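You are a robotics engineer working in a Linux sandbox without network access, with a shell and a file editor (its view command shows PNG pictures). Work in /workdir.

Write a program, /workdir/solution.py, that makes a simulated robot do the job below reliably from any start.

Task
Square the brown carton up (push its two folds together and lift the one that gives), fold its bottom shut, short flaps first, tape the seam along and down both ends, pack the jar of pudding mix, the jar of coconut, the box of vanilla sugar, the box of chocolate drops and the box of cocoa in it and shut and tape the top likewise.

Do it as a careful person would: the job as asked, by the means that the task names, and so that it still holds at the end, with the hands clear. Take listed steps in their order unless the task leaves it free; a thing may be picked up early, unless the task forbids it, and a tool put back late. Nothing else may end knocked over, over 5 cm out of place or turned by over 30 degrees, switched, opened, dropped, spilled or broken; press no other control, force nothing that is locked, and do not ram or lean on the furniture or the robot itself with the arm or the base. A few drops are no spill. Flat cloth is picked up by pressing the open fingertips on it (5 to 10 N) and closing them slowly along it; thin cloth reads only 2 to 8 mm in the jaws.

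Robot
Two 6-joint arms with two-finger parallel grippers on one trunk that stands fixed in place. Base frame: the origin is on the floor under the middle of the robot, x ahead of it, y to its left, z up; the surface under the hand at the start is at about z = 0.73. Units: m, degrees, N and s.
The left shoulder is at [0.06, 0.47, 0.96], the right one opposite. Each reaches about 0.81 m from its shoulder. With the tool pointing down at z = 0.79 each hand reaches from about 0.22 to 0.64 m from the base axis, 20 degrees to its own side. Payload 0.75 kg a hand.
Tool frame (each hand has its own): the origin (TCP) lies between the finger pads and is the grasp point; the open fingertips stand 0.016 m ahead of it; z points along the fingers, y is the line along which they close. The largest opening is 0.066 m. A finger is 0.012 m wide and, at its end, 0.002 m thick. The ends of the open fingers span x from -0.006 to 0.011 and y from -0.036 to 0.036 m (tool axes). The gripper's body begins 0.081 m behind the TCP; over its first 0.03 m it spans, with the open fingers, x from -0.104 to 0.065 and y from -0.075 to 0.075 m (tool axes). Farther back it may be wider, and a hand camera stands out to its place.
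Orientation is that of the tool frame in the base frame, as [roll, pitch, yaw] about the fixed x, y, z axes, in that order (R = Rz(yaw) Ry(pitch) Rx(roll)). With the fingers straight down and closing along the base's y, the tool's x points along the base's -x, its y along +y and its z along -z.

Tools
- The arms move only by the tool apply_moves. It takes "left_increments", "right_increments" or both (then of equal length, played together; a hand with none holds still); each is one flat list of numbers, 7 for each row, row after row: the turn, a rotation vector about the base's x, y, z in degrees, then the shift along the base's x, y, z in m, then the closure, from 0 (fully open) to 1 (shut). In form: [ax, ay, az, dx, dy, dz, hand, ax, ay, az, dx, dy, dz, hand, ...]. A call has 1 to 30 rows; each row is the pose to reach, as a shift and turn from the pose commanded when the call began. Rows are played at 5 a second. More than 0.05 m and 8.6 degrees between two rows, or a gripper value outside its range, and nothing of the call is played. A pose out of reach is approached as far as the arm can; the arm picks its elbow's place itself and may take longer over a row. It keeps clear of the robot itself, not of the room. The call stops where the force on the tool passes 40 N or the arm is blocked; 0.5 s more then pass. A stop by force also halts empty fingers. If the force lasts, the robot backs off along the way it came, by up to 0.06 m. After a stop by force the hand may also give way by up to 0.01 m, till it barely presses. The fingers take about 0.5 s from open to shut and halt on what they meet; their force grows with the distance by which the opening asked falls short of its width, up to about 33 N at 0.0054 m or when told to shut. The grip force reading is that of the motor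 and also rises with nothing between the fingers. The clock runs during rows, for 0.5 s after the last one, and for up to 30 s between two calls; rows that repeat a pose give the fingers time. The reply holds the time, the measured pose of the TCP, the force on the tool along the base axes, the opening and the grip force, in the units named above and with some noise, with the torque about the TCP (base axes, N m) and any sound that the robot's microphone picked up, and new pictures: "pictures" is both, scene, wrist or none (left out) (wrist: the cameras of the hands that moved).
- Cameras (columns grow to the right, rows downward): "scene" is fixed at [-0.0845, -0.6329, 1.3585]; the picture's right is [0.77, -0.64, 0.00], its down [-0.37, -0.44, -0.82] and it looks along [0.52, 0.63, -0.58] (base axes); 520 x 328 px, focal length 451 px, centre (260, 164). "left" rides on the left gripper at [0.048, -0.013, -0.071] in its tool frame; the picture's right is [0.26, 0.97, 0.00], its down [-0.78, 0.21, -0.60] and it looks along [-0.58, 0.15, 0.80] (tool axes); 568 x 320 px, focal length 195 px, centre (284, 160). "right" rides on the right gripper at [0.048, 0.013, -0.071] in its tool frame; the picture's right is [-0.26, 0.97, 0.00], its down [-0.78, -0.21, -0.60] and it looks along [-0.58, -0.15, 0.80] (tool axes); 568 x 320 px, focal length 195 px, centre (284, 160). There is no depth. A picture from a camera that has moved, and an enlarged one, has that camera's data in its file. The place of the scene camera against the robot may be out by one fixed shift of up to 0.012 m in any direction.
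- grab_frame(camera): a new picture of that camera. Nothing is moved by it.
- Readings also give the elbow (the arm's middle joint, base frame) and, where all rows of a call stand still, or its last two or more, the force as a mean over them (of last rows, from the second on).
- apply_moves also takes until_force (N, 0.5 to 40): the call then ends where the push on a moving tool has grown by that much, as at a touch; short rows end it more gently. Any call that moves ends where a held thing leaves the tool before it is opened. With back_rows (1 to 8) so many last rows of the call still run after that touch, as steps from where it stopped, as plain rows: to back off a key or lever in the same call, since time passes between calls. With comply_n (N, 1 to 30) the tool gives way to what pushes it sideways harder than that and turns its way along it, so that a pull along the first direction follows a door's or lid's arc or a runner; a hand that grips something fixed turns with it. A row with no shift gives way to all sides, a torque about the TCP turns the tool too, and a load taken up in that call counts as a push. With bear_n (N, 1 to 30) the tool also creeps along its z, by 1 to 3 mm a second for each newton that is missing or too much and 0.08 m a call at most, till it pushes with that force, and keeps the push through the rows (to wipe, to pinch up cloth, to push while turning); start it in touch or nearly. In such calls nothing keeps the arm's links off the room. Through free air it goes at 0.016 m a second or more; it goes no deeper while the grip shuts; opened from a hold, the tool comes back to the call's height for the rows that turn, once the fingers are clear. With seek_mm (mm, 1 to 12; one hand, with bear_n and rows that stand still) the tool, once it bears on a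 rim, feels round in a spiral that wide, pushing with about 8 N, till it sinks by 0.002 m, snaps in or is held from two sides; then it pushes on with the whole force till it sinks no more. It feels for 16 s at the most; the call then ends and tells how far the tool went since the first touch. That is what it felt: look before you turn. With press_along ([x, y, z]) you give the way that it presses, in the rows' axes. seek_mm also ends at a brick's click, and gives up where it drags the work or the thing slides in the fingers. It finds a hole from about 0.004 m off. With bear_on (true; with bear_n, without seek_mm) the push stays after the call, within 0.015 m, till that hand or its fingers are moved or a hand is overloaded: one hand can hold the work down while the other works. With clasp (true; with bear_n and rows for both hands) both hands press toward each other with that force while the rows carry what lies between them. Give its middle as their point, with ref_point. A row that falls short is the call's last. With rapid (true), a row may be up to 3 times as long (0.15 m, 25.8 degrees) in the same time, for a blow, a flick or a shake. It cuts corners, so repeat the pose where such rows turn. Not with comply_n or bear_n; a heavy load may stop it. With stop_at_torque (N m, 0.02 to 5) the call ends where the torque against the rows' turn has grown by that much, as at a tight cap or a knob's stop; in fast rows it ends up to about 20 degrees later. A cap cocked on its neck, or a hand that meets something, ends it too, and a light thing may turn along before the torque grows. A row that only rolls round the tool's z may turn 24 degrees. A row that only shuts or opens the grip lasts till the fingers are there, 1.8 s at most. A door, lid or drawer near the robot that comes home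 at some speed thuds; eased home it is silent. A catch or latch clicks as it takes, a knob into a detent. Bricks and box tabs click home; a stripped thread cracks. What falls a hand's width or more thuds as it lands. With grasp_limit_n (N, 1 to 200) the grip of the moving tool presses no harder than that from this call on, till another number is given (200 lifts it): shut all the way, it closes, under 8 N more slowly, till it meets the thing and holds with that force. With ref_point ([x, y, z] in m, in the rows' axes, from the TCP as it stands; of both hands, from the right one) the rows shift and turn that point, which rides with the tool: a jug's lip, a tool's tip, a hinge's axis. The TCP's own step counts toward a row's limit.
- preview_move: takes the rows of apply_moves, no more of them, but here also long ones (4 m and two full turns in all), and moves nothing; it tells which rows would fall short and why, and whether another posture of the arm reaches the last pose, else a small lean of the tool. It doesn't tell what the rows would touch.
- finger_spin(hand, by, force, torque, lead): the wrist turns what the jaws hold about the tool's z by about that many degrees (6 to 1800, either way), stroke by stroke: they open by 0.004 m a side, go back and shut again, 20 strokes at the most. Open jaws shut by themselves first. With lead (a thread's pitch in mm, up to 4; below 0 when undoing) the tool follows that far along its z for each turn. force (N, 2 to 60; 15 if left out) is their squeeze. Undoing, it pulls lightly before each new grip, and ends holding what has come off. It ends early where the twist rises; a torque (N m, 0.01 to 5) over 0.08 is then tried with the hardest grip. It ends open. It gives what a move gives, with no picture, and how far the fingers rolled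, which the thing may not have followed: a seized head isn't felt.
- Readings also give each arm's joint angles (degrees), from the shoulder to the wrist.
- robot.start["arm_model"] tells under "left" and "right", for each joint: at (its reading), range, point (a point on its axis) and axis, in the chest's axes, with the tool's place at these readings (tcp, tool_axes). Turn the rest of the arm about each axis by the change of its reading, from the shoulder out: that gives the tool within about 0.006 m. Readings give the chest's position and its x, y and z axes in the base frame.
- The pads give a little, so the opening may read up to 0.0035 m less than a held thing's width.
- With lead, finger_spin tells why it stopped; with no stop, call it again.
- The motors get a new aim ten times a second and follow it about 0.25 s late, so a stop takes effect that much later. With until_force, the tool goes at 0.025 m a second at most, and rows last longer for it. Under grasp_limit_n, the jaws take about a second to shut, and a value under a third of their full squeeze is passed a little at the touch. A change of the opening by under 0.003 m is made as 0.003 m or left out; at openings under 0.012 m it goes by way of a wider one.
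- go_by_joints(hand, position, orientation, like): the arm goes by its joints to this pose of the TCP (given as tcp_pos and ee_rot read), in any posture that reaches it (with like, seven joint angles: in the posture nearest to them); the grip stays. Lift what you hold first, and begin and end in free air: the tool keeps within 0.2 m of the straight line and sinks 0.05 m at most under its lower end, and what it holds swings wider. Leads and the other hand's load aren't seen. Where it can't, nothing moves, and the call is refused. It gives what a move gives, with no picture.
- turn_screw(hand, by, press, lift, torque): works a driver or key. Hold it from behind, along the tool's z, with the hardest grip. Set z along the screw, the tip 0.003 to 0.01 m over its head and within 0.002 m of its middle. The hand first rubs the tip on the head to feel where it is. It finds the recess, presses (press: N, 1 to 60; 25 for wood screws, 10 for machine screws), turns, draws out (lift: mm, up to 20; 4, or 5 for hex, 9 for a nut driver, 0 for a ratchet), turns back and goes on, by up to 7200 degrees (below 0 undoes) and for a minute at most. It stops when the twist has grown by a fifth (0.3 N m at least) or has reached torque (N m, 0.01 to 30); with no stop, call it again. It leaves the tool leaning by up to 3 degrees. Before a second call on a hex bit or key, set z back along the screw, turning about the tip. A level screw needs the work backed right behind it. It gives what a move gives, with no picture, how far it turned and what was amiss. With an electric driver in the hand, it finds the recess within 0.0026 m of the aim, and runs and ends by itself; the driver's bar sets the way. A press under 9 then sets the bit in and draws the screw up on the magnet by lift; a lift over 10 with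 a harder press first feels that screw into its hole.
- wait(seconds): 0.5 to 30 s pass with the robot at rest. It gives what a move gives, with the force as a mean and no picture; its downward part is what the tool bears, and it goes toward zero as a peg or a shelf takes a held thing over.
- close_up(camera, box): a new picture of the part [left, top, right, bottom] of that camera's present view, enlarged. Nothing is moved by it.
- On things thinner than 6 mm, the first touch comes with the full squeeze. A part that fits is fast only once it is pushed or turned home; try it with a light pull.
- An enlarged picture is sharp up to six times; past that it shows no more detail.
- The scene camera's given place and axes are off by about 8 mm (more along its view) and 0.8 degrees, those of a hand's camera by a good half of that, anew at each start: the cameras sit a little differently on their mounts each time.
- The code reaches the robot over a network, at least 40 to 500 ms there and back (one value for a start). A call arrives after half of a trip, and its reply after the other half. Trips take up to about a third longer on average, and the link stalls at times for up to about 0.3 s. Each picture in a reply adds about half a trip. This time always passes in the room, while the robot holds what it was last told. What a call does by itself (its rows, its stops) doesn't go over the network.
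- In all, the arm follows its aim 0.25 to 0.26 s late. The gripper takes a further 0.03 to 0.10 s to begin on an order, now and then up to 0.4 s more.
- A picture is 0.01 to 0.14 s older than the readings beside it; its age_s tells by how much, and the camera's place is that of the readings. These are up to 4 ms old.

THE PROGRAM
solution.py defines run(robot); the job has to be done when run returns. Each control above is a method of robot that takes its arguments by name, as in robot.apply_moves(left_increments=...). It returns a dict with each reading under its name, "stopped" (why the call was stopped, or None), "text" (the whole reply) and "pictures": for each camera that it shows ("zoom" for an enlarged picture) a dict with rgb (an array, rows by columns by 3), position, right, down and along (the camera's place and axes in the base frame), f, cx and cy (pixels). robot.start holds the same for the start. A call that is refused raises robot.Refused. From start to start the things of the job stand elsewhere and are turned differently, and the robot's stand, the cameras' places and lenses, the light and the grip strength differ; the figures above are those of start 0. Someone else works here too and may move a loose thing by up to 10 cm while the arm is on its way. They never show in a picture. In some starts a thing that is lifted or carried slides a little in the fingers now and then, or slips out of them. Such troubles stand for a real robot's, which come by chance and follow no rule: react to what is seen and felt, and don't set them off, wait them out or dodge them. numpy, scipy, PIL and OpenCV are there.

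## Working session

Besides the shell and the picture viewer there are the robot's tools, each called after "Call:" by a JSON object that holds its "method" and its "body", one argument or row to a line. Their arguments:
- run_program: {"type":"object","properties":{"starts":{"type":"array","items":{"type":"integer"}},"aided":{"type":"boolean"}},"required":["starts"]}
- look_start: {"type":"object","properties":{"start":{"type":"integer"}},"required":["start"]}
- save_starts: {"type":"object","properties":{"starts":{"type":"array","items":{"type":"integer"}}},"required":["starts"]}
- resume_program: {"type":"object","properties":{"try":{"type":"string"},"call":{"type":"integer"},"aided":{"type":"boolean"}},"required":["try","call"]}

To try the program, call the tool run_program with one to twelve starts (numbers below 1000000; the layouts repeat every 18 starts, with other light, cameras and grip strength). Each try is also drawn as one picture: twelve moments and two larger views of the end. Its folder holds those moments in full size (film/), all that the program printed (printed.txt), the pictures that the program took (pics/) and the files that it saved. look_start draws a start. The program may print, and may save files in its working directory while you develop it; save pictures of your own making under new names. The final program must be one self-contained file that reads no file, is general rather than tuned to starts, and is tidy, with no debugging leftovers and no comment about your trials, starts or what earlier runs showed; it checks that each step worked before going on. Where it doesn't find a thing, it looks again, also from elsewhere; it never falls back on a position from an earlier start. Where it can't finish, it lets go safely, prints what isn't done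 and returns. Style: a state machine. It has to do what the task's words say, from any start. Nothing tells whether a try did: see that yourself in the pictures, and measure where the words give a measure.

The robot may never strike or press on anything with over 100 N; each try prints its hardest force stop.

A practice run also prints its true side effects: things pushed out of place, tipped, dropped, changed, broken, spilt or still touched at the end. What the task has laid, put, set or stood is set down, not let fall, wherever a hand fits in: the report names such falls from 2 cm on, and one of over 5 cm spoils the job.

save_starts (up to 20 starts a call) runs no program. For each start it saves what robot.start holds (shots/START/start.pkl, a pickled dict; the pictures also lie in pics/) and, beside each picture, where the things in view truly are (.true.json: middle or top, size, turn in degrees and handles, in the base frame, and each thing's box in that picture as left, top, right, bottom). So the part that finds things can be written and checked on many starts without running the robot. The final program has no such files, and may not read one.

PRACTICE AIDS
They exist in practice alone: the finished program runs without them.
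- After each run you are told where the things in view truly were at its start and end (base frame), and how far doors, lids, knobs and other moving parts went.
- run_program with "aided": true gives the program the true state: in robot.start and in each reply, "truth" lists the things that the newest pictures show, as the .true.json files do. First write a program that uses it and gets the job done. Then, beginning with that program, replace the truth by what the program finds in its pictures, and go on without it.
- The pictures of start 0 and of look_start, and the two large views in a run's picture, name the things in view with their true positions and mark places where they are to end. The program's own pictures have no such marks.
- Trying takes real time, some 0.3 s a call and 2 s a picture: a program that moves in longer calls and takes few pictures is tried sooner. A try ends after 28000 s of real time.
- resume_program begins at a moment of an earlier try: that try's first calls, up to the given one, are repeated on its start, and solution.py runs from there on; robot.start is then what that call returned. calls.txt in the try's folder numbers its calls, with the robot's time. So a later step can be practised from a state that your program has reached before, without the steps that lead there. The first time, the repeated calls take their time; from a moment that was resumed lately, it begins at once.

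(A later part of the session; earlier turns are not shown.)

```bash
cd /workdir; cat src/b_rig.py
```

```text
# ---------------------------------------------------------------- moving the arms

# How far each joint trails its aim: by friction, by more friction and by sag for each metre of the
# leverage that the arm's weight has on it, and by giving way to each N m of a push.
FRICTION, MORE_FRICTION = np.array([0.22, 0.42, 0.42, 0.2, 0.28, 0.25]), np.array([0, 0.62, 0.16, 1, 0, 0])
SAG, GIVE = np.array([0, 1.2, 0.5, 2.5, 1.3, 0]), np.array([0.25, 0.2, 0.2, 0.75, 0.5, 5.5])
FURNITURE = [Box(np.array([0.5, 0, TABLE - 0.25]), np.eye(3), np.array([1, 2, 0.245])),
             Box(np.array([0, 0, 0.6]), np.eye(3), np.array([0.183, 0.615, 0.24]))]


class Arm:
    """One arm's plan in true joint angles, and the aim that brings its soft joints there."""

    def __init__(self, hand, reading):
        self.hand = hand
        self.zero = np.zeros(6)       # true joint angles less the read ones
        self.width = OPEN
        self.load = np.zeros((0, 4))  # what it carries, as balls in the tool frame
        self.lever = np.zeros(3)      # where it pushes, in the tool frame
        self.adopt(reading)

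    def read_joints(self, reading):
        return np.delete(reading[self.hand + '_joint angles'], 2)

    def read_pose(self, reading):
        return (np.array(reading[self.hand + '_tcp_pos']),
                Rotation.from_euler('xyz', reading[self.hand + '_ee_rot'], degrees=True).as_matrix())

    def adopt(self, reading):
        """Plan on from where the arm stands."""
        self.sent = self.read_pose(reading)
        self.q = self.read_joints(reading) + self.zero
        self.p, self.R = links(self.hand, self.q)[:2]
        self.way, self.bias, self.push = np.zeros(6), np.zeros(6), np.zeros(3)

    def rezero(self, zero):
        self.q, self.zero = self.q + zero - self.zero, zero
        self.p, self.R = links(self.hand, self.q)[:2]

    def row(self, q):
        """The pose to command, and the closure, for the arm to come to q and exert its push."""
        self.way = np.clip(self.way + (q - self.q) / 0.15, -1, 1)
        self.q, arm = q, links(self.hand, q)
        slopes = jacobian(self.hand, arm)
        torque = np.r_[self.push, np.cross(arm.R @ self.lever, self.push)] @ slopes
        leverage = -slopes[2]
        leverage[1:3] += np.cross([arm.elbow + arm.wrist - 2 * SHOULDER[self.hand], arm.wrist - arm.elbow], -Z) @ arm.axes[1]
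        trail = self.way * (FRICTION + MORE_FRICTION * np.abs(leverage)) - SAG * leverage + GIVE * torque
        aim = links(self.hand, q - self.zero + trail + self.bias)
        return aim.p, aim.R, float(np.clip(1 - self.width / OPEN, 0, 1))

    def balls(self, q, width=None, laden=True):
        body = arm_balls(self.hand, q, self.width if width is None else width)
        return np.vstack([body, moved(self.load, *links(self.hand, q)[:2])]) if laden and len(self.load) else body


class Rig:
    """Both arms, and what they have to keep clear of."""

    def __init__(self, robot):
        self.robot = robot
        self.reading = dict(robot.start)
        self.arm = {hand: Arm(hand, robot.start) for hand in HANDS}
        self.obstacles = {}
        self.heard = ''

    def call(self, control, **arguments):
        try:
            reply = getattr(self.robot, control)(**arguments)
        except self.robot.Refused as refusal:
            raise Trouble(f'{control} was refused: {refusal}')
        self.reading.update(reply)
        self.heard += ' '.join(line for line in reply['text'].split('\n') if line.startswith('heard'))
        return reply

    def wait(self, seconds):
        self.call('wait', seconds=seconds)

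    def joints(self, hand):
        return self.arm[hand].read_joints(self.reading) + self.arm[hand].zero

    def pose(self, hand):
        """Where the tool truly is."""
        arm = self.arm[hand]
        p, R = arm.read_pose(self.reading)
        read, true = links(hand, arm.read_joints(self.reading)), links(hand, self.joints(hand))
        return true.p + p - read.p, true.R @ read.R.T @ R

    def tip(self, hand):
        p, R = self.pose(hand)
        return p + R @ FINGERTIP

    def opening(self, hand):
        return self.reading[hand + '_opening']

    def send(self, rows, **options):
        """Plays rows (hand -> list of pose and closure), cutting up those that are too long."""
        short, at = {hand: [] for hand in rows}, {hand: self.arm[hand].sent for hand in rows}
        for row in zip(*rows.values()):
            steps = {hand: (p - at[hand][0], turn_of(R @ at[hand][1].T), closure)
                     for hand, (p, R, closure) in zip(rows, row)}
            count = int(max(max(norm(shift) / 0.048, norm(spin) / 8.3) for shift, spin, _ in steps.values())) + 1
            for hand, (shift, spin, closure) in steps.items():
                short[hand] += [(at[hand][0] + shift * k / count, turn(spin * k / count) @ at[hand][1], closure)
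                                for k in range(1, count + 1)]
                at[hand] = short[hand][-1][:2]
        for first in range(0, max(map(len, short.values())), 30):
            increments = {}
            for hand, path in short.items():
                arm, part = self.arm[hand], path[first:first + 30]
                increments[hand + '_increments'] = [float(value) for p, R, closure in part for value in
                                                    (*turn_of(R @ arm.sent[1].T), *(p - arm.sent[0]), closure)]
                arm.sent = part[-1][:2]
            reply = self.call('apply_moves', **increments, pictures='none', **options)
            if reply['stopped'] or 'as far as the arm can' in reply['text']:
                for hand in rows:
                    self.arm[hand].adopt(reply)
                raise Trouble(reply['stopped'] or 'a pose was out of reach')

    def go(self, *keys, step=0.025, spin=5, rows=1, settle=0, **options):
        """Straight lines through keys (hand -> Goal), at `step` and `spin` a row at most."""
        path = {hand: [] for hand in HANDS if any(hand in key for key in keys)}
        before = {hand: dict(vars(self.arm[hand])) for hand in path}
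        for key in keys:
            legs, count = {}, rows
            for hand in path:
                arm = self.arm[hand]
                goal = key.get(hand, Goal(push=arm.push))
                p, R = arm.p if goal.p is None else goal.p, arm.R if goal.R is None else goal.R
                push = np.zeros(3) if goal.push is None else goal.push
                legs[hand] = arm.p, p - arm.p, arm.R, turn_of(R @ arm.R.T), arm.push, push - arm.push
                arm.p, arm.R, arm.width = p, R, arm.width if goal.width is None else goal.width
                count = max(count, int(np.ceil(max(norm(legs[hand][1]) / step, norm(legs[hand][3]) / spin))))
            for part, (hand, leg) in itertools.product(np.arange(1, count + 1) / count, legs.items()):
                arm, (p, shift, R, roll, push, more) = self.arm[hand], leg
                q = follow(hand, p + shift * part, turn(roll * part) @ R, arm.q)
                if margin(q) < min(0, margin(arm.q) - 0.01):
                    for each in path:
                        vars(self.arm[each]).update(before[each])
                    raise Trouble(f'the {hand} arm cannot follow its path')
                arm.push = push + more * part
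                path[hand].append(arm.row(q))
        self.send(path, **options)
        for _ in range(settle):
            self.settle(*path)

    def settle(self, *hands):
        """Takes up what the joints have fallen short by; for hands that touch nothing."""
        hands = [hand for hand in hands if norm(self.pose(hand)[0] - self.arm[hand].p) > 0.0012]
        for hand in hands:
            arm = self.arm[hand]
            short = np.clip(arm.q - self.joints(hand), -2, 2)
            arm.bias = arm.bias + short * 0.6
            arm.way = np.clip(arm.way + np.where(np.abs(short) > 0.15, np.sign(short), 0), -1, 1)
        if hands:
            self.send({hand: [self.arm[hand].row(self.arm[hand].q)] for hand in hands})

    def by(self, hand, shift, width=None):
        return {hand: Goal(self.arm[hand].p + shift, width=width)}

    def grip(self, hand, width, **options):
        self.go({hand: Goal(width=width, push=self.arm[hand].push)}, rows=3, **options)
        return self.opening(hand)

    def anchor(self, hand):
        """At the start and after a stop the motors' aim is not the measured pose; this ties the two."""
        arm = self.arm[hand]
        q = arm.q - arm.zero
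        aim = links(hand, q)
        self.call('go_by_joints', hand=hand, position=aim.p.tolist(), like=np.insert(q, 2, 0).tolist(),
                  orientation=Rotation.from_matrix(aim.R).as_euler('xyz', degrees=True).tolist())
        arm.adopt(self.reading)
        arm.sent = aim.p, aim.R

    def room(self, hand, q, other=None, width=None, ignore=()):
        """How near the arm at q comes to an obstacle or to the balls of the other arm."""
        balls = self.arm[hand].balls(q, width, 'load' not in ignore)
        gap = box_gap(balls, FURNITURE + [box for name, box in self.obstacles.items() if name not in ignore])
        return gap if other is None else min(gap, ball_gap(balls[::2], other[::2]) - 0.01)

    def route(self, hand, goal, other):
        """A free way in joint space to the joint angles `goal`, with two bends at most."""
        start, dice = self.arm[hand].q, np.random.default_rng(0)
        ends = [(links(hand, q).p, self.room(hand, q, other) - 0.003) for q in (start, goal)]

        def free(a, b):
            count = int(np.abs((b - a) / [4, 4, 4, 8, 8, 10]).max()) + 1
            for part in (dice.permutation(count) + 0.5) / count:
                q = a + (b - a) * part
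                at = links(hand, q).p
                if self.room(hand, q, other) < min(0.03, *(gap + 0.2 * norm(at - p) for p, gap in ends)):
                    return False
            return True

        ways = [[start, goal]]
        for i in range(500):
            bend = dice.normal(size=6) * [15, 15, 20, 20, 20, 20] * (0.3 + i / 300) - [0, 12, 0, 0, 0, 0]
            parts = [dice.uniform(0.1, 0.9)] if i % 2 else [0.1, 0.9]
            via = [start + (goal - start) * part + bend for part in parts]
            if all(margin(q) > 5 and q[4] > 10 for q in via):
                ways.append([start, *via, goal])
        for way in sorted(ways, key=lambda way: np.abs(np.diff(way, axis=0) * [2, 2, 2, 1, 1, 1]).max(1).sum()):
            if all(free(a, b) for a, b in zip(way, way[1:])):
                return self.paced(hand, way)
        raise Trouble(f'the {hand} arm finds no free way')

    def paced(self, hand, way):
        """The joint angles of each row along a way."""
        path, pace = [], 0.7 if len(self.arm[hand].load) else 1
        for a, b in zip(way, way[1:]):
            poses = [links(hand, a + (b - a) * part) for part in np.linspace(0, 1, 6)]
            most = max(max(norm(m.p - n.p) / 0.04, norm(turn_of(m.R @ n.R.T)) / 7.8) for m, n in zip(poses, poses[1:]))
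            count = int(max(5 * most, np.abs(b - a).max() / 13) / pace) + 1
            path += [a + (b - a) * k / count for k in range(1, count + 1)]
        return path

    def travel(self, goals, settle=0):
        """Takes hands (hand -> Goal) through free air, both at once where that is safe."""
        ends = {hand: joints_for(hand, goal.p, goal.R) for hand, goal in goals.items()}
        for hand, goal in goals.items():
            if margin(ends[hand]) < 0:
                raise Trouble(f'the {hand} arm cannot reach its goal')
            arm = self.arm[hand]
            arm.width, arm.bias, arm.push = arm.width if goal.width is None else goal.width, np.zeros(6), np.zeros(3)
        at = {hand: self.arm[hand].balls(self.arm[hand].q) for hand in HANDS}
        order = sorted(goals, key=lambda hand: -ball_gap(self.arm[hand].balls(ends[hand]), at[OTHER[hand]]))
        paths = {}
        for hand in order:
            paths[hand] = self.route(hand, ends[hand], at[OTHER[hand]])
            at[hand] = self.arm[hand].balls(ends[hand])
        if len(order) == 2:
            first, second = order
            for lag in range(0, len(paths[first]) + 4, 4):
                late = [self.arm[second].q] * lag + paths[second]
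                pairs = zip(paths[first][1::2], (late + late[-1:] * len(paths[first]))[1::2])
                if all(ball_gap(self.arm[first].balls(a)[::2], self.arm[second].balls(b)[::2]) > 0.05 for a, b in pairs):
                    break
            paths[second] = late
        count = max(map(len, paths.values()))
        rows = {hand: [self.arm[hand].row(q) for q in (path + path[-1:] * count)[:count]] for hand, path in paths.items()}
        for hand in goals:
            self.arm[hand].p, self.arm[hand].R = links(hand, ends[hand])[:2]
        self.send(rows)
        for hand in goals:
            if np.abs(self.joints(hand) - ends[hand]).max() > 8:
                self.arm[hand].adopt(self.reading)
                raise Trouble(f'the {hand} arm ended in another posture')
        for _ in range(settle):
            self.settle(*goals)

    def rate(self, hand, goals, ignore=(), other=None):
        """The least room (m) along a path of goals, and its least margin (degrees) to a joint's end or a straight wrist."""
        q, room, spare = None, np.inf, np.inf
        for goal in goals:
            last, q = q, joints_for(hand, goal.p, goal.R, q)
            if margin(q) < 0 or (last is not None and np.abs(q - last)[3] > 70):
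                return -1., -99.
            room, spare = min(room, self.room(hand, q, other, goal.width, ignore)), min(spare, margin(q), abs(q[4]))
        return room, spare
```

```bash
cd /workdir; cat src/c_vis.py
```

```text
# ---------------------------------------------------------------- seeing

LENS = {LEFT: np.array([0.048, -0.013, -0.071]), RIGHT: np.array([0.048, 0.013, -0.071])}
LENS_AXES = {LEFT: np.array([[.2567, .9665, 0], [-.7748, .206, -.5977], [-.5778, .153, .8017]]),
             RIGHT: np.array([[-.2567, .9665, 0], [-.7748, -.206, -.5977], [-.5778, -.153, .8017]])}
WRIST_FOCAL, WRIST_PICTURE = 195., (568, 320)
# How far joint zeros, a camera's place and its turn may be out.
HAND_SPREAD = np.array([1, 0.5, 0.5, 2.5, 2, 2] + [0.004] * 3 + [0.45] * 3)
SCENE_SPREAD = np.array([0.012] * 3 + [0.8] * 3)
# The outlines of the fingers, shut and open, in the left hand's picture.
FINGER_OUTLINES = [([(290, 113), (190, 140), (110, 115), (20, 230), (20, 330), (290, 330)],
                    [(234, 95), (130, 92), (0, 85), (-50, 230), (-50, 330), (145, 330)]),
                   ([(284, 113), (385, 175), (440, 175), (540, 230), (540, 330), (284, 330)],
                    [(335, 128), (480, 185), (540, 200), (620, 230), (620, 330), (350, 330)])]
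STAND_EDGE = np.array([[0.135, y, 0.8, 0.03] for y in np.arange(-0.7, 0.7, 0.04)])
# The range of hue, and the least strength, of each colour.
COLOURS = {'brown': (30, 70, 0.26), 'yellow': (66, 105, 0.26), 'red': (-35, 27, 0.2), 'green': (105, 200, 0.12),
           'warm': (-30, 75, 0.26), 'pudding': (25, 50, 0.22), 'tape': (45, 85, 0.75)}
CELL = 0.004
GOOD_FIT = 0.55


def soft(value, low, high, width):
    return np.clip(np.minimum(value - low, high - value) / width + 0.5, 0, 1)


def sample(image, at):
    return map_coordinates(image, [at[..., 1], at[..., 0]], order=1, mode='nearest')


def finger_mask(hand, opening):
    mask = np.zeros(WRIST_PICTURE[::-1], np.uint8)
    for shut, wide in FINGER_OUTLINES:
        outline = np.array(shut) + np.subtract(wide, shut) * opening / OPEN
        if hand == RIGHT:
            outline[:, 0] = WRIST_PICTURE[0] - outline[:, 0]
        cv2.fillPoly(mask, [outline.astype(np.int32)], 1)
    return cv2.dilate(mask, np.ones((7, 7), np.uint8))


def lens_pose(hand, q, errors):
    """Place and axes of a hand's camera, from the read joint angles and the hand's errors."""
    arm = links(hand, q + errors[:6])
    return arm.p + arm.R @ (LENS[hand] + errors[6:9]), LENS_AXES[hand] @ (arm.R @ turn(errors[9:])).T


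def project(points, pose, focal=WRIST_FOCAL, centre=np.divide(WRIST_PICTURE, 2)):
    local = (points - pose[0]) @ pose[1].T
    return local[..., :2] / np.maximum(local[..., 2:], 1e-3) * focal + centre - 0.5, local[..., 2]


def gaze(hand, target, azimuth, dip, distance, roll=0):
    """The goal from which a hand's camera sees the target just over its open fingertips."""
    ray = tool(azimuth, dip, roll)
    R = ray @ Ry(22)
    return Goal(target - ray[:, 2] * distance - R @ LENS[hand], R, OPEN)


class View:
    """A picture, with the robot's own parts masked out."""
    weight, spacing, inset = 1, 6, 0.5

    def __init__(self, camera, picture, rig, errors):
        self.camera, self.rgb = camera, picture['rgb']
        self.focal, self.centre = picture['f'], np.array([picture['cx'], picture['cy']])
        self.given = np.array(picture['position']), np.array([picture[k] for k in ('right', 'down', 'along')])
        self.blind = np.zeros(self.rgb.shape[:2], np.uint8)
        self.scores = {}
        balls = [STAND_EDGE] + [rig.arm[hand].balls(rig.joints(hand)) for hand in HANDS if hand != camera]
        if camera in HANDS:
            self.q, self.opening = rig.arm[camera].read_joints(rig.reading), rig.opening(camera)
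            self.blind = finger_mask(camera, self.opening)
            balls.append(moved(rig.arm[camera].load, *rig.pose(camera)))
        self.pose = self.corrected(errors)
        balls = np.vstack(balls)
        for at, depth, radius in zip(*self.project(balls[:, :3]), balls[:, 3]):
            if depth > 0.03 and np.abs(at).max() < 2000:
                cv2.circle(self.blind, at.astype(int).tolist(), int(1.3 * radius * self.focal / depth) + 3, 1, -1)

    def corrected(self, errors):
        p, axes = self.given
        if self.camera not in HANDS:
            return p + errors[:3], turn(errors[3:]) @ axes
        read, true = lens_pose(self.camera, self.q, np.zeros(12)), lens_pose(self.camera, self.q, errors)
        return true[0] + p - read[0], axes @ np.linalg.solve(read[1], true[1])

    def project(self, points, pose=None):
        return project(points, pose or self.pose, self.focal, self.centre)

    @cached_property
    def colours(self):
        """Hue, strength of colour and brightness of each pixel, freed of the light's cast."""
        light = cv2.GaussianBlur(self.rgb.astype(np.float32), (0, 0), 0.7) + 4
        ratios, bright = -np.diff(np.log(light), axis=2), light.max(2)
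        grey = (np.abs(ratios).max(2) < 0.2) & (bright > 70) & (bright < 245) & (self.blind == 0)
        if grey.sum() > 500:
            ratios -= np.median(ratios[grey], axis=0)
        hue = wrap(np.degrees(np.arctan2(ratios[..., 1], ratios[..., 0])) - 80) + 80
        return hue, np.hypot(ratios[..., 0], ratios[..., 1]), bright

    def score(self, colour):
        """How much each pixel is of that colour, from 0 to 1."""
        if colour not in self.scores:
            hue, strength, bright = self.colours
            if colour == 'bare':
                rough = cv2.morphologyEx(np.log(bright), cv2.MORPH_GRADIENT, np.ones((3, 3), np.uint8))
                plain = np.maximum(soft(strength, -1, 0.25, 0.1), soft(hue, 35, 72, 6) * soft(strength, 0, 0.9, 0.1))
                self.scores[colour] = plain * soft(rough, -1, 0.3, 0.1) * (bright > 45)
            else:
                low, high, least = COLOURS[colour]
                score = soft(hue, low, high, 10) * soft(strength, least, 9, least / 2)
                gaps = np.ones((5, 5) if colour in ('yellow', 'red', 'green') else (1, 1), np.uint8)
                self.scores[colour] = cv2.morphologyEx(score, cv2.MORPH_CLOSE, gaps)
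        return self.scores[colour]

    def shows(self, colour, points):
        """The score of a colour at points; not a number where they are out of sight."""
        pixels, depth = self.project(points)
        inside = ((pixels > 1) & (pixels < np.subtract(self.blind.shape[::-1], 2))).all(-1) & (depth > 0.03)
        return np.where(inside & (sample(self.blind, pixels) == 0), sample(self.score(colour), pixels), np.nan)


class FingerView(View):
    """A hand's open fingertips, dark against the mean of many pictures, seen in its tool frame."""
    weight, spacing, inset = 3, 3, 0

    def __init__(self, views):
        self.camera, self.focal, self.centre = views[0].camera, views[0].focal, views[0].centre
        grey = np.mean([view.rgb.mean(2) for view in views], axis=0)
        dark, light = np.percentile(grey[100:200, 150:420], 20), np.median(grey[90:170, 250:320])
        self.dark = np.clip((light - grey) / (light - dark) * 1.6 - 0.4, 0, 1)
        self.blind = np.ones_like(views[0].blind)
        self.blind[70:200, 150:420] = 0
        inner = np.mean([view.opening for view in views]) / 2 + 0.0005
        sections = (0.016, 0.005, 0.0003), (-0.024, 0.0129, 0.0185)
        self.parts = [np.array([[0.0031 + x, side * (inner + y), z] for z, half, thick in sections
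                                for x in (-half, half) for y in (0, thick)]) for side in (-1, 1)]

    def corrected(self, errors):
        return LENS[self.camera] + errors[6:9], LENS_AXES[self.camera] @ turn(errors[9:]).T

    def score(self, colour):
        return self.dark


class Edges(NamedTuple):
    """Points of a model's outline, each between two of its corners, and where a picture shows them."""
    first: np.ndarray
    second: np.ndarray
    share: np.ndarray
    outward: np.ndarray
    found: np.ndarray
    sought: int

    def misses(self, view, pose, corners):
        points = corners[self.first] * (1 - self.share) + corners[self.second] * self.share
        return ((view.project(points, pose)[0] - self.found) * self.outward).sum(1)


def find_edges(view, pose, parts, colour, reach):
    """Seeks the outline of convex parts in a picture, up to `reach` pixels to either side."""
    size, corners = np.array(view.blind.shape[::-1]), np.vstack(parts)
    pixels, depth = view.project(corners, pose)
    covered, rows, begin = np.zeros_like(view.blind), [np.zeros((0, 5))], 0
    for part in parts:
        own = np.arange(begin, begin + len(part))
        begin += len(part)
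        if depth[own].min() < 0.02:
            continue
        hull = own[cv2.convexHull(pixels[own].astype(np.float32), returnPoints=False).ravel()]
        cv2.fillConvexPoly(covered, np.round(pixels[hull] * 16).astype(np.int32), 1, shift=4)
        for a, b in zip(hull, np.roll(hull, -1)):
            side = pixels[b] - pixels[a]
            count = int(min(norm(side), 600) / view.spacing + 0.8)
            if count:
                outward = unit([side[1], -side[0]])
                outward *= np.sign(outward @ (pixels[a] - pixels[own].mean(0)))
                rows.append(np.c_[np.tile([a, b, *outward], (count, 1)), (np.arange(count) + 0.5) / count])
    rows = np.vstack(rows)
    a, b, outward, share = rows[:, 0].astype(int), rows[:, 1].astype(int), rows[:, 2:4], rows[:, 4:]
    at = view.project(corners[a] * (1 - share) + corners[b] * share, pose)[0]
    keep = (((at > 2) & (at < size - 3)).all(1) & (sample(view.blind, at) == 0)
            & (sample(covered, at + outward * 2) == 0) & (sample(covered, at + outward * 5) == 0))
    a, b, outward, share, at = a[keep], b[keep], outward[keep], share[keep], at[keep]
    offsets = np.arange(-reach - 4, reach + 4.1)
    lines = at[:, None] + outward[:, None] * offsets[:, None]
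    sums = np.cumsum(sample(view.score(colour), lines), axis=1)
    drop = (sums[:, 3:-5] - sums[:, :-8] - sums[:, 7:-1] + sums[:, 4:-4]) / 3
    hidden = (sample(view.blind, lines) > 0) | ((lines < 1) | (lines > size - 2)).any(2)
    drop[hidden[:, 4:-4] | hidden[:, 1:-7] | hidden[:, 7:-1]] = 0
    best = np.argmax(drop * (1 - 0.3 * (offsets[4:-4] / reach) ** 2), axis=1)
    keep, offset = drop[np.arange(len(best)), best] > 0.4, offsets[4:-4][best]
    lines = at[:, None] + outward[:, None] * (offset[:, None] + np.arange(-2.5, 2.6))[..., None]
    slope = np.maximum(-np.diff(sample(view.score(colour), lines), axis=1), 0) + 1e-6
    found = at + outward * (offset + slope @ np.arange(-2, 2.1) / slope.sum(1) + view.inset)[:, None]
    return Edges(a[keep], b[keep], share[keep], outward[keep], found[keep], len(at))


class Fit(NamedTuple):
    x: np.ndarray
    quality: float     # the share of the visible outline that the pictures bear out
    doubt: np.ndarray  # the standard error of each number


def fit(views, model, x, spread, colour, reaches):
    """Fits the numbers x, known to within `spread`; model(x) gives parts and camera pose for each view."""
    x, spread = np.array(x, float), np.array(spread, float)
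    guess, quality, normal = x.copy(), 0., np.eye(len(x))
    for reach in reaches:
        edges = [find_edges(view, pose, parts, colour, reach) for view, (parts, pose) in zip(views, model(x))]

        def misses(x):
            return np.concatenate([edge.misses(view, pose, np.vstack(parts))
                                   for view, edge, (parts, pose) in zip(views, edges, model(x))])

        miss = misses(x)
        if len(miss) < 8:
            return Fit(x, 0., spread)
        slopes = np.array([(misses(x + nudge) - miss) * 100 for nudge in np.diag(spread) / 100]).T
        trust = np.concatenate([np.full(len(edge.first), view.weight) for view, edge in zip(views, edges)])
        change, scale = np.zeros(len(x)), max(0.8, reach / 6)
        for _ in range(6):
            weights = trust / (scale ** 2 + (miss + slopes @ change) ** 2) / 9
            normal = slopes.T @ (slopes * weights[:, None]) + np.eye(len(x))
            change = np.linalg.solve(normal, -slopes.T @ (weights * miss) - (x - guess) / spread)
        x = x + change * spread
        quality = (np.abs(miss + slopes @ change) < 1.8).sum() / sum(edge.sought for edge in edges)
    return Fit(x, quality, np.sqrt(np.diag(np.linalg.inv(normal))) * spread)


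def placed(parts, x, y, yaw):
    return [on_table(x, y) + part @ Rz(yaw).T for part in parts]


def fit_shape(views, shape, x, spread, colour, reaches):
    """Fits x, y, yaw and whatever else shape() takes."""
    def model(x):
        parts = placed(shape(*x[3:]), *x[:3])
        return [(parts, view.pose) for view in views]
    return fit(views, model, x, spread, colour, reaches)


class Chart:
    """How much of a colour the views show, on average, in each cell of a level plane."""

    def __init__(self, views, colour, height, area):
        self.corner = np.array([area[0], area[2]])
        self.xy = np.stack(np.meshgrid(np.arange(*area[:2], CELL), np.arange(*area[2:], CELL)), axis=2)
        points = np.dstack([self.xy, np.full(self.xy.shape[:2], TABLE + height)])
        total, self.seen = 0, 0
        for view in views:
            pixels, depth = view.project(points)
            pixels = np.clip(pixels, -9, 2000).astype(np.float32)
            weight = cv2.remap(1 - view.blind, pixels, None, cv2.INTER_NEAREST) * (depth > 0.03) / (np.abs(depth) + 0.2)
            total = total + weight * cv2.remap(view.score(colour).astype(np.float32), pixels, None, cv2.INTER_LINEAR)
            self.seen = self.seen + weight
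        self.share = (total / np.maximum(self.seen, 1e-6)).astype(np.float32)

    def matches(self, parts, yaws, count=1):
        """The places (x, y, yaw, contrast) where the parts' footprint stands out best from its rim."""
        half = int(np.linalg.norm(np.vstack(parts)[:, :2], axis=1).max() / CELL) + 5
        contrast = []
        for yaw in yaws:
            inside = np.zeros((len(parts), 2 * half + 1, 2 * half + 1), np.uint8)
            for mask, part in zip(inside, placed(parts, 0, 0, yaw)):
                outline = cv2.convexHull(np.round((part[:, :2] / CELL + half) * 16).astype(np.int32))
                cv2.fillConvexPoly(mask, outline, 1, shift=4)
            rim = cv2.dilate(inside.max(0), np.ones((7, 7), np.uint8)) - inside.max(0)
            kernel = np.mean([mask / mask.sum() for mask in inside], axis=0) - 0.6 * rim / rim.sum()
            contrast.append(cv2.filter2D(self.share, -1, kernel, borderType=cv2.BORDER_CONSTANT))
        best, which, places = np.max(contrast, axis=0), np.argmax(contrast, axis=0), []
        for _ in range(count):
            cell = np.unravel_index(best.argmax(), best.shape)
            places.append(np.array([*self.xy[cell], yaws[which[cell]], best[cell]]))
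            best[np.linalg.norm(self.xy - self.xy[cell], axis=2) < 0.04] = -1
        return places

    def around(self, x, y, radius):
        return self.share[np.linalg.norm(self.xy - [x, y], axis=2) < radius]


class Sight:
    """The cameras, and the errors of their mounts and of the arms' joint zeros."""

    def __init__(self, rig):
        self.rig = rig
        self.errors = {LEFT: np.zeros(12), RIGHT: np.zeros(12), 'scene': np.zeros(6)}

    def look(self, *cameras):
        return [View(camera, self.rig.call('grab_frame', camera=camera)['pictures'][camera], self.rig,
                     self.errors[camera]) for camera in cameras]

    def telling_goals(self, hand, outline, count):
        """Goals whose pictures of an outline on the table together tell most about a hand's errors."""
        dice, mask, middle, options = np.random.default_rng(1), finger_mask(hand, OPEN), outline.mean(0), []
        spread = np.r_[HAND_SPREAD, 0.01, 0.01, 1]

        def picture(q, x):
            points = middle + (outline - middle) @ Rz(x[14]).T + [x[12], x[13], 0]
            return project(points, lens_pose(hand, q, x[:12]))[0]

        for _ in range(3000):
            goal = gaze(hand, middle + np.r_[dice.uniform(-0.07, 0.07, 2), 0],
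                        heading(middle - SHOULDER[hand]) + dice.uniform(-60, 60), dice.uniform(25, 80),
                        dice.uniform(0.2, 0.42), dice.uniform(-110, 110))
            q = joints_for(hand, goal.p, goal.R)
            if not easy(q) or self.rig.room(hand, q) < 0.03:
                continue
            pixels = picture(q, np.zeros(15))
            seen = ((pixels > 4) & (pixels < np.subtract(WRIST_PICTURE, 4))).all(1) & (sample(mask, pixels) == 0)
            if seen.mean() > 0.55:
                slopes = np.array([(picture(q, nudge) - pixels)[seen].ravel() * 50 for nudge in np.diag(spread) / 100])
                options.append((slopes @ slopes.T, q, goal))
            if len(options) == 120:
                break
        known, chosen = np.eye(15), []
        for _ in range(min(count, len(options))):
            chosen.append(options.pop(np.argmax([np.linalg.slogdet(known + gain)[1] for gain, _, _ in options])))
            known += chosen[-1][0]
        start = self.rig.arm[hand].q
        tour = min(itertools.permutations(chosen), key=lambda tour: np.abs(
            np.diff([start] + [q for _, q, _ in tour], axis=0)).max(1, initial=0).sum())
        return [goal for _, _, goal in tour]

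    def calibrate(self, views, parts, place):
        """Finds the errors together with the place (x, y, yaw) of a known brown shape."""
        fingers = [FingerView([view for view in views if view.camera == hand]) for hand in HANDS]

        def errors(x):
            return {LEFT: x[3:15], RIGHT: x[15:27], 'scene': x[27:]}

        def model(x):
            shape = placed(parts, *x[:3])
            return [(getattr(view, 'parts', shape), view.corrected(errors(x)[view.camera])) for view in views + fingers]

        found = fit(views + fingers, model, np.r_[place[:3], np.zeros(30)],
                    np.r_[0.04, 0.04, 6, HAND_SPREAD, HAND_SPREAD, SCENE_SPREAD], 'brown', [30, 20, 14, 9, 6, 4, 3])
        if found.quality < 0.6:
            raise Trouble('the pictures of the carton do not agree')
        self.errors = errors(found.x)
        for hand in HANDS:
            self.rig.arm[hand].rezero(self.errors[hand][:6])
        for view in views:
            view.pose = view.corrected(self.errors[view.camera])
        return found.x[:3]


# ---------------------------------------------------------------- the things

CARD, FLAP, LENGTH, WIDTH = 0.0035, 0.075, 0.22, 0.15
LEAFLET_LEAN = 32


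def lying_carton(opened=2.):
    """The carton on its front wall, opened by an angle: x runs along its folds, y to the left."""
    rising, facing = Z * sin(opened) - Y * cos(opened), Y * sin(opened) + Z * cos(opened)
    corner = Z * CARD - Y * LENGTH / 2 - X * 0.1255
    walls = [(corner, Y * LENGTH, -Z, 0), (corner + rising * WIDTH, Y * LENGTH, Z, 0),
             (corner + Y * LENGTH, rising * WIDTH, facing, CARD), (corner, rising * WIDTH, -facing, CARD)]
    return [slab(origin + X * inset, X * (0.251 - 2 * inset), across, outward * CARD)
            for origin, across, outward, inset in walls]


@dataclass
class Thing:
    """Something on the table, found by the colour of the parts that mark it."""
    name: str
    colour: str
    size: tuple
    marks: list
    level: float
    yaws: range
    waist: float = None       # its width where it is held
    balls: np.ndarray = None  # its shape, to keep clear when it is carried
    place: np.ndarray = None

    def __post_init__(self):
        length, width, height = self.size
        if self.balls is None:
            self.waist = width
            self.balls = np.array([[x * (length / 2 - 0.018), y * (width / 2 - 0.018), z, 0.02]
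                                   for x in (-1, 1) for y in (-1, 1) for z in (0.02, height - 0.02)])

    @property
    def turns(self):
        """Whether its yaw matters."""
        return len(self.yaws) > 1

    def box(self):
        return standing_box(*self.place, self.size[0] / 2, self.size[1] / 2, self.size[2])

    def fit(self, views, place):
        """The best fit near a place; if it is poor, other yaws are tried."""
        best = None
        for more in (0, 90, 30, -30, 60, -60) if self.yaws[-1] > 90 else (0, 10, -10) if self.turns else (0,):
            found = fit_shape(views, lambda: self.marks, np.add(place, [0, 0, more]), [0.01, 0.01, 12], self.colour,
                              [14, 9, 6, 4, 3])
            best = found if best is None or found.quality > best.quality else best
            if best.quality > 0.85:
                break
        return best

    def candidates(self, views, area, count=1):
        """Fitted places, the likeliest first."""
        fits, level = [], [mark for mark in self.marks if mark[:, 2].min() < self.level]
        for *place, contrast in Chart(views, self.colour, self.level, area).matches(level, self.yaws, count):
            if contrast > 0.15 or not fits:
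                found = self.fit(views, place)
                fits.append(found._replace(quality=found.quality * min(1, contrast / 0.4)))
        return sorted(fits, key=lambda found: -found.quality)


def jar(name):
    return Thing(name, 'yellow', (0.054, 0.054, 0.066), [drum(0, 0, 0.0259, 0.057, 0.066)], 0.062, range(1))


def brownness(jar, views):
    """How much of a jar's side the views show in the brown of pudding mix."""
    total, count, foot = 0., 1., on_table(*jar.place[:2])
    for view in views:
        toward = view.pose[0] - foot
        side = np.array([foot + Rz(heading(toward) + angle) @ [0.024, 0, z]
                         for angle in range(-60, 61, 10) for z in np.arange(0.006, 0.046, 0.003)])
        scores, weight = view.shows('pudding', side), max(0, norm(unit(toward)[:2]) - 0.4) / (toward @ toward)
        total, count = total + weight * np.nansum(scores), count + weight * np.isfinite(scores).sum()
    return total / count


def packet(name, colour, length, width, height):
    shape = block([-length / 2, -width / 2, 0], [length / 2, width / 2, height])
    return Thing(name, colour, (length, width, height), [shape], height * 0.8, range(0, 180, 10))


def goods():
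    """In the order of packing."""
    return [jar('jar of pudding mix'), jar('jar of coconut'), packet('box of vanilla sugar', 'yellow', 0.07, 0.04, 0.036),
            packet('box of chocolate drops', 'red', 0.08, 0.045, 0.038), packet('box of cocoa', 'green', 0.052, 0.045, 0.062)]


def tape_gun():
    """Lying on its side; x runs from the handle to the head."""
    handle = block([-0.1535, -0.0286, 0.015], [-0.025, -0.0066, 0.043])
    balls = ([[x, -0.0176, 0.029, 0.016] for x in np.linspace(-0.14, -0.03, 6)]
             + [[0.033 + 0.03 * cos(a), 0.01 + 0.03 * sin(a), 0.029, 0.028] for a in range(0, 360, 45)]
             + [[x, y, z, 0.014] for x, y in ((0.141, -0.05), (0.125, -0.03), (0.1, -0.025)) for z in (0.015, 0.043)])
    return Thing('tape gun', 'warm', (0.31, 0.13, 0.055), [handle, drum(0.033, 0.01, 0.053, 0.005, 0.053)],
                 0.04, range(-180, 180, 6), 0.022, np.array(balls))


def leaflet():
    """Leaning back from its foot, and marked by its three darkest pictures."""
    pictures = ([(0.194, 0.235), (0.111, 0.201), (0.111, 0.145), (0.194, 0.183)],
                [(-0.004, 0.085), (-0.039, 0.106), (-0.094, 0.085), (-0.091, 0.053), (-0.059, 0.033), (-0.006, 0.057)],
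                [(-0.105, 0.097), (-0.195, 0.097), (-0.195, 0.035), (-0.105, 0.035)])
    marks = [np.array([[0, y, z] for y, z in outline]) @ Ry(LEAFLET_LEAN).T for outline in pictures]
    return Thing('leaflet', 'brown', (0.19, 0.42, 0.265), marks, 0.057, range(-40, 41, 5))


def around(place, radius):
    return place[0] - radius, place[0] + radius, place[1] - radius, place[1] + radius


def standing_carton(wall_top, shear=0., short_a=0., short_b=0., long_a=0., long_b=0.):
    """The carton on one end, x along its seam; flaps 'a' are at +x and +y, 'b' opposite."""
    along, across = X * (LENGTH / 2 + CARD), (Y + X * np.radians(shear)) * (WIDTH / 2 + CARD)
    parts = [slab(-along - across, 2 * along, 2 * across, Z * wall_top)]
    for out, half, hinge, height, angle in ((X, across, along, -CARD, short_a), (-X, across, -along, -CARD, short_b),
                                            (Y, along, across, 0, long_a), (-Y, along, -across, 0, long_b)):
        half = half - unit(half) * (CARD + 0.002)
        parts.append(slab(hinge - out * CARD - half + Z * (wall_top + height), 2 * half,
                          (Z * cos(angle) - out * sin(angle)) * FLAP, (out * cos(angle) + Z * sin(angle)) * CARD))
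    return parts


class Carton:
    """What is known of the carton: how it rests, and the numbers of its shape and place."""
    HINGE = {'bottom up': 0.176, 'upright': 0.103}
    SPREAD = {'lying': [10], 'bottom up': [3, 6, 6, 8, 8], 'on its side': [3, 1, 1, 1, 1], 'upright': [3, 6, 6, 8, 8]}

    def __init__(self, rest, numbers):
        self.rest, self.numbers = rest, np.array(numbers, float)

    @property
    def origin(self):
        return on_table(*self.numbers[:2])

    @property
    def yaw(self):
        return self.numbers[2]

    @property
    def axes(self):
        return Rz(self.yaw)

    @property
    def hinge(self):
        """The height of the upper long flaps' creases."""
        return self.HINGE[self.rest]

    def at(self, x, y, z):
        return self.origin + self.axes @ [x, y, z]

    def angle(self, out):
        """How far the upper flap on the side `out` is folded."""
        return self.numbers[4 + np.argmax(np.array([X, -X, Y, -Y]) @ out)]

    def flap_axes(self, out, angle):
        """For the upper flap on the side `out`, folded by an angle: the way to its edge, and its outer normal."""
        out = self.axes @ out
        return Z * cos(angle) - out * sin(angle), out * cos(angle) + Z * sin(angle)

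    def on_flap(self, out, angle, reach, over=0.):
        """The point of that flap `reach` from the middle of its crease, and `over` its middle plane."""
        crease = self.at(out[0] * (LENGTH + CARD) / 2, out[1] * (WIDTH + CARD) / 2, self.hinge - abs(out[0]) * CARD)
        return crease + np.dot([reach, over], self.flap_axes(out, angle))

    def shape(self, *numbers):
        if self.rest == 'on its side':
            return [(part - Z * 0.0525) @ Ry(90) + Z * 0.1135 for part in standing_carton(self.HINGE['upright'], *numbers)]
        return lying_carton(*numbers) if self.rest == 'lying' else standing_carton(self.hinge, *numbers)

    def corners(self):
        return np.vstack(self.shape(*self.numbers[3:]))

    def box(self):
        low, high = self.corners().min(0), self.corners().max(0)
        return Box(self.at(*(low + high) / 2), self.axes, (high - low) / 2)

    def measure(self, views):
        """Fits the numbers to pictures, searching more widely if need be, and tells how well they fit."""
        spread = np.r_[0.015, 0.015, 5, self.SPREAD[self.rest]]
        found = fit_shape(views, self.shape, self.numbers, spread, 'brown', [20, 12, 7, 4, 3])
        if found.quality < 0.68:
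            level = min(self.box().half[2], 0.08)
            places = Chart(views, 'brown', level, around(self.numbers, 0.36)).matches(
                [self.corners()], self.yaw + np.arange(-60, 61, 6), 3)
            for *place, _ in places:
                again = fit_shape(views, self.shape, np.r_[place, self.numbers[3:]], spread * 2, 'brown',
                                  [30, 20, 12, 7, 4, 3])
                found = again if again.quality > found.quality + 0.04 else found
        if max(found.doubt[:2]) > 0.003:
            return 0.
        if found.quality > GOOD_FIT:
            self.numbers = found.x
        return found.quality

    def taped_share(self, views):
        """The share of the seam on which the views show tape to both sides."""
        seam = np.array([[self.at(x, y, self.hinge + CARD) for y in (-0.008, 0.008)] for x in np.linspace(-0.095, 0.095, 20)])
        scores = np.fmax.reduce([view.shows('tape', seam) for view in views]).min(1)
        return (scores > 0.5).sum() / max(1, np.isfinite(scores).sum())
```

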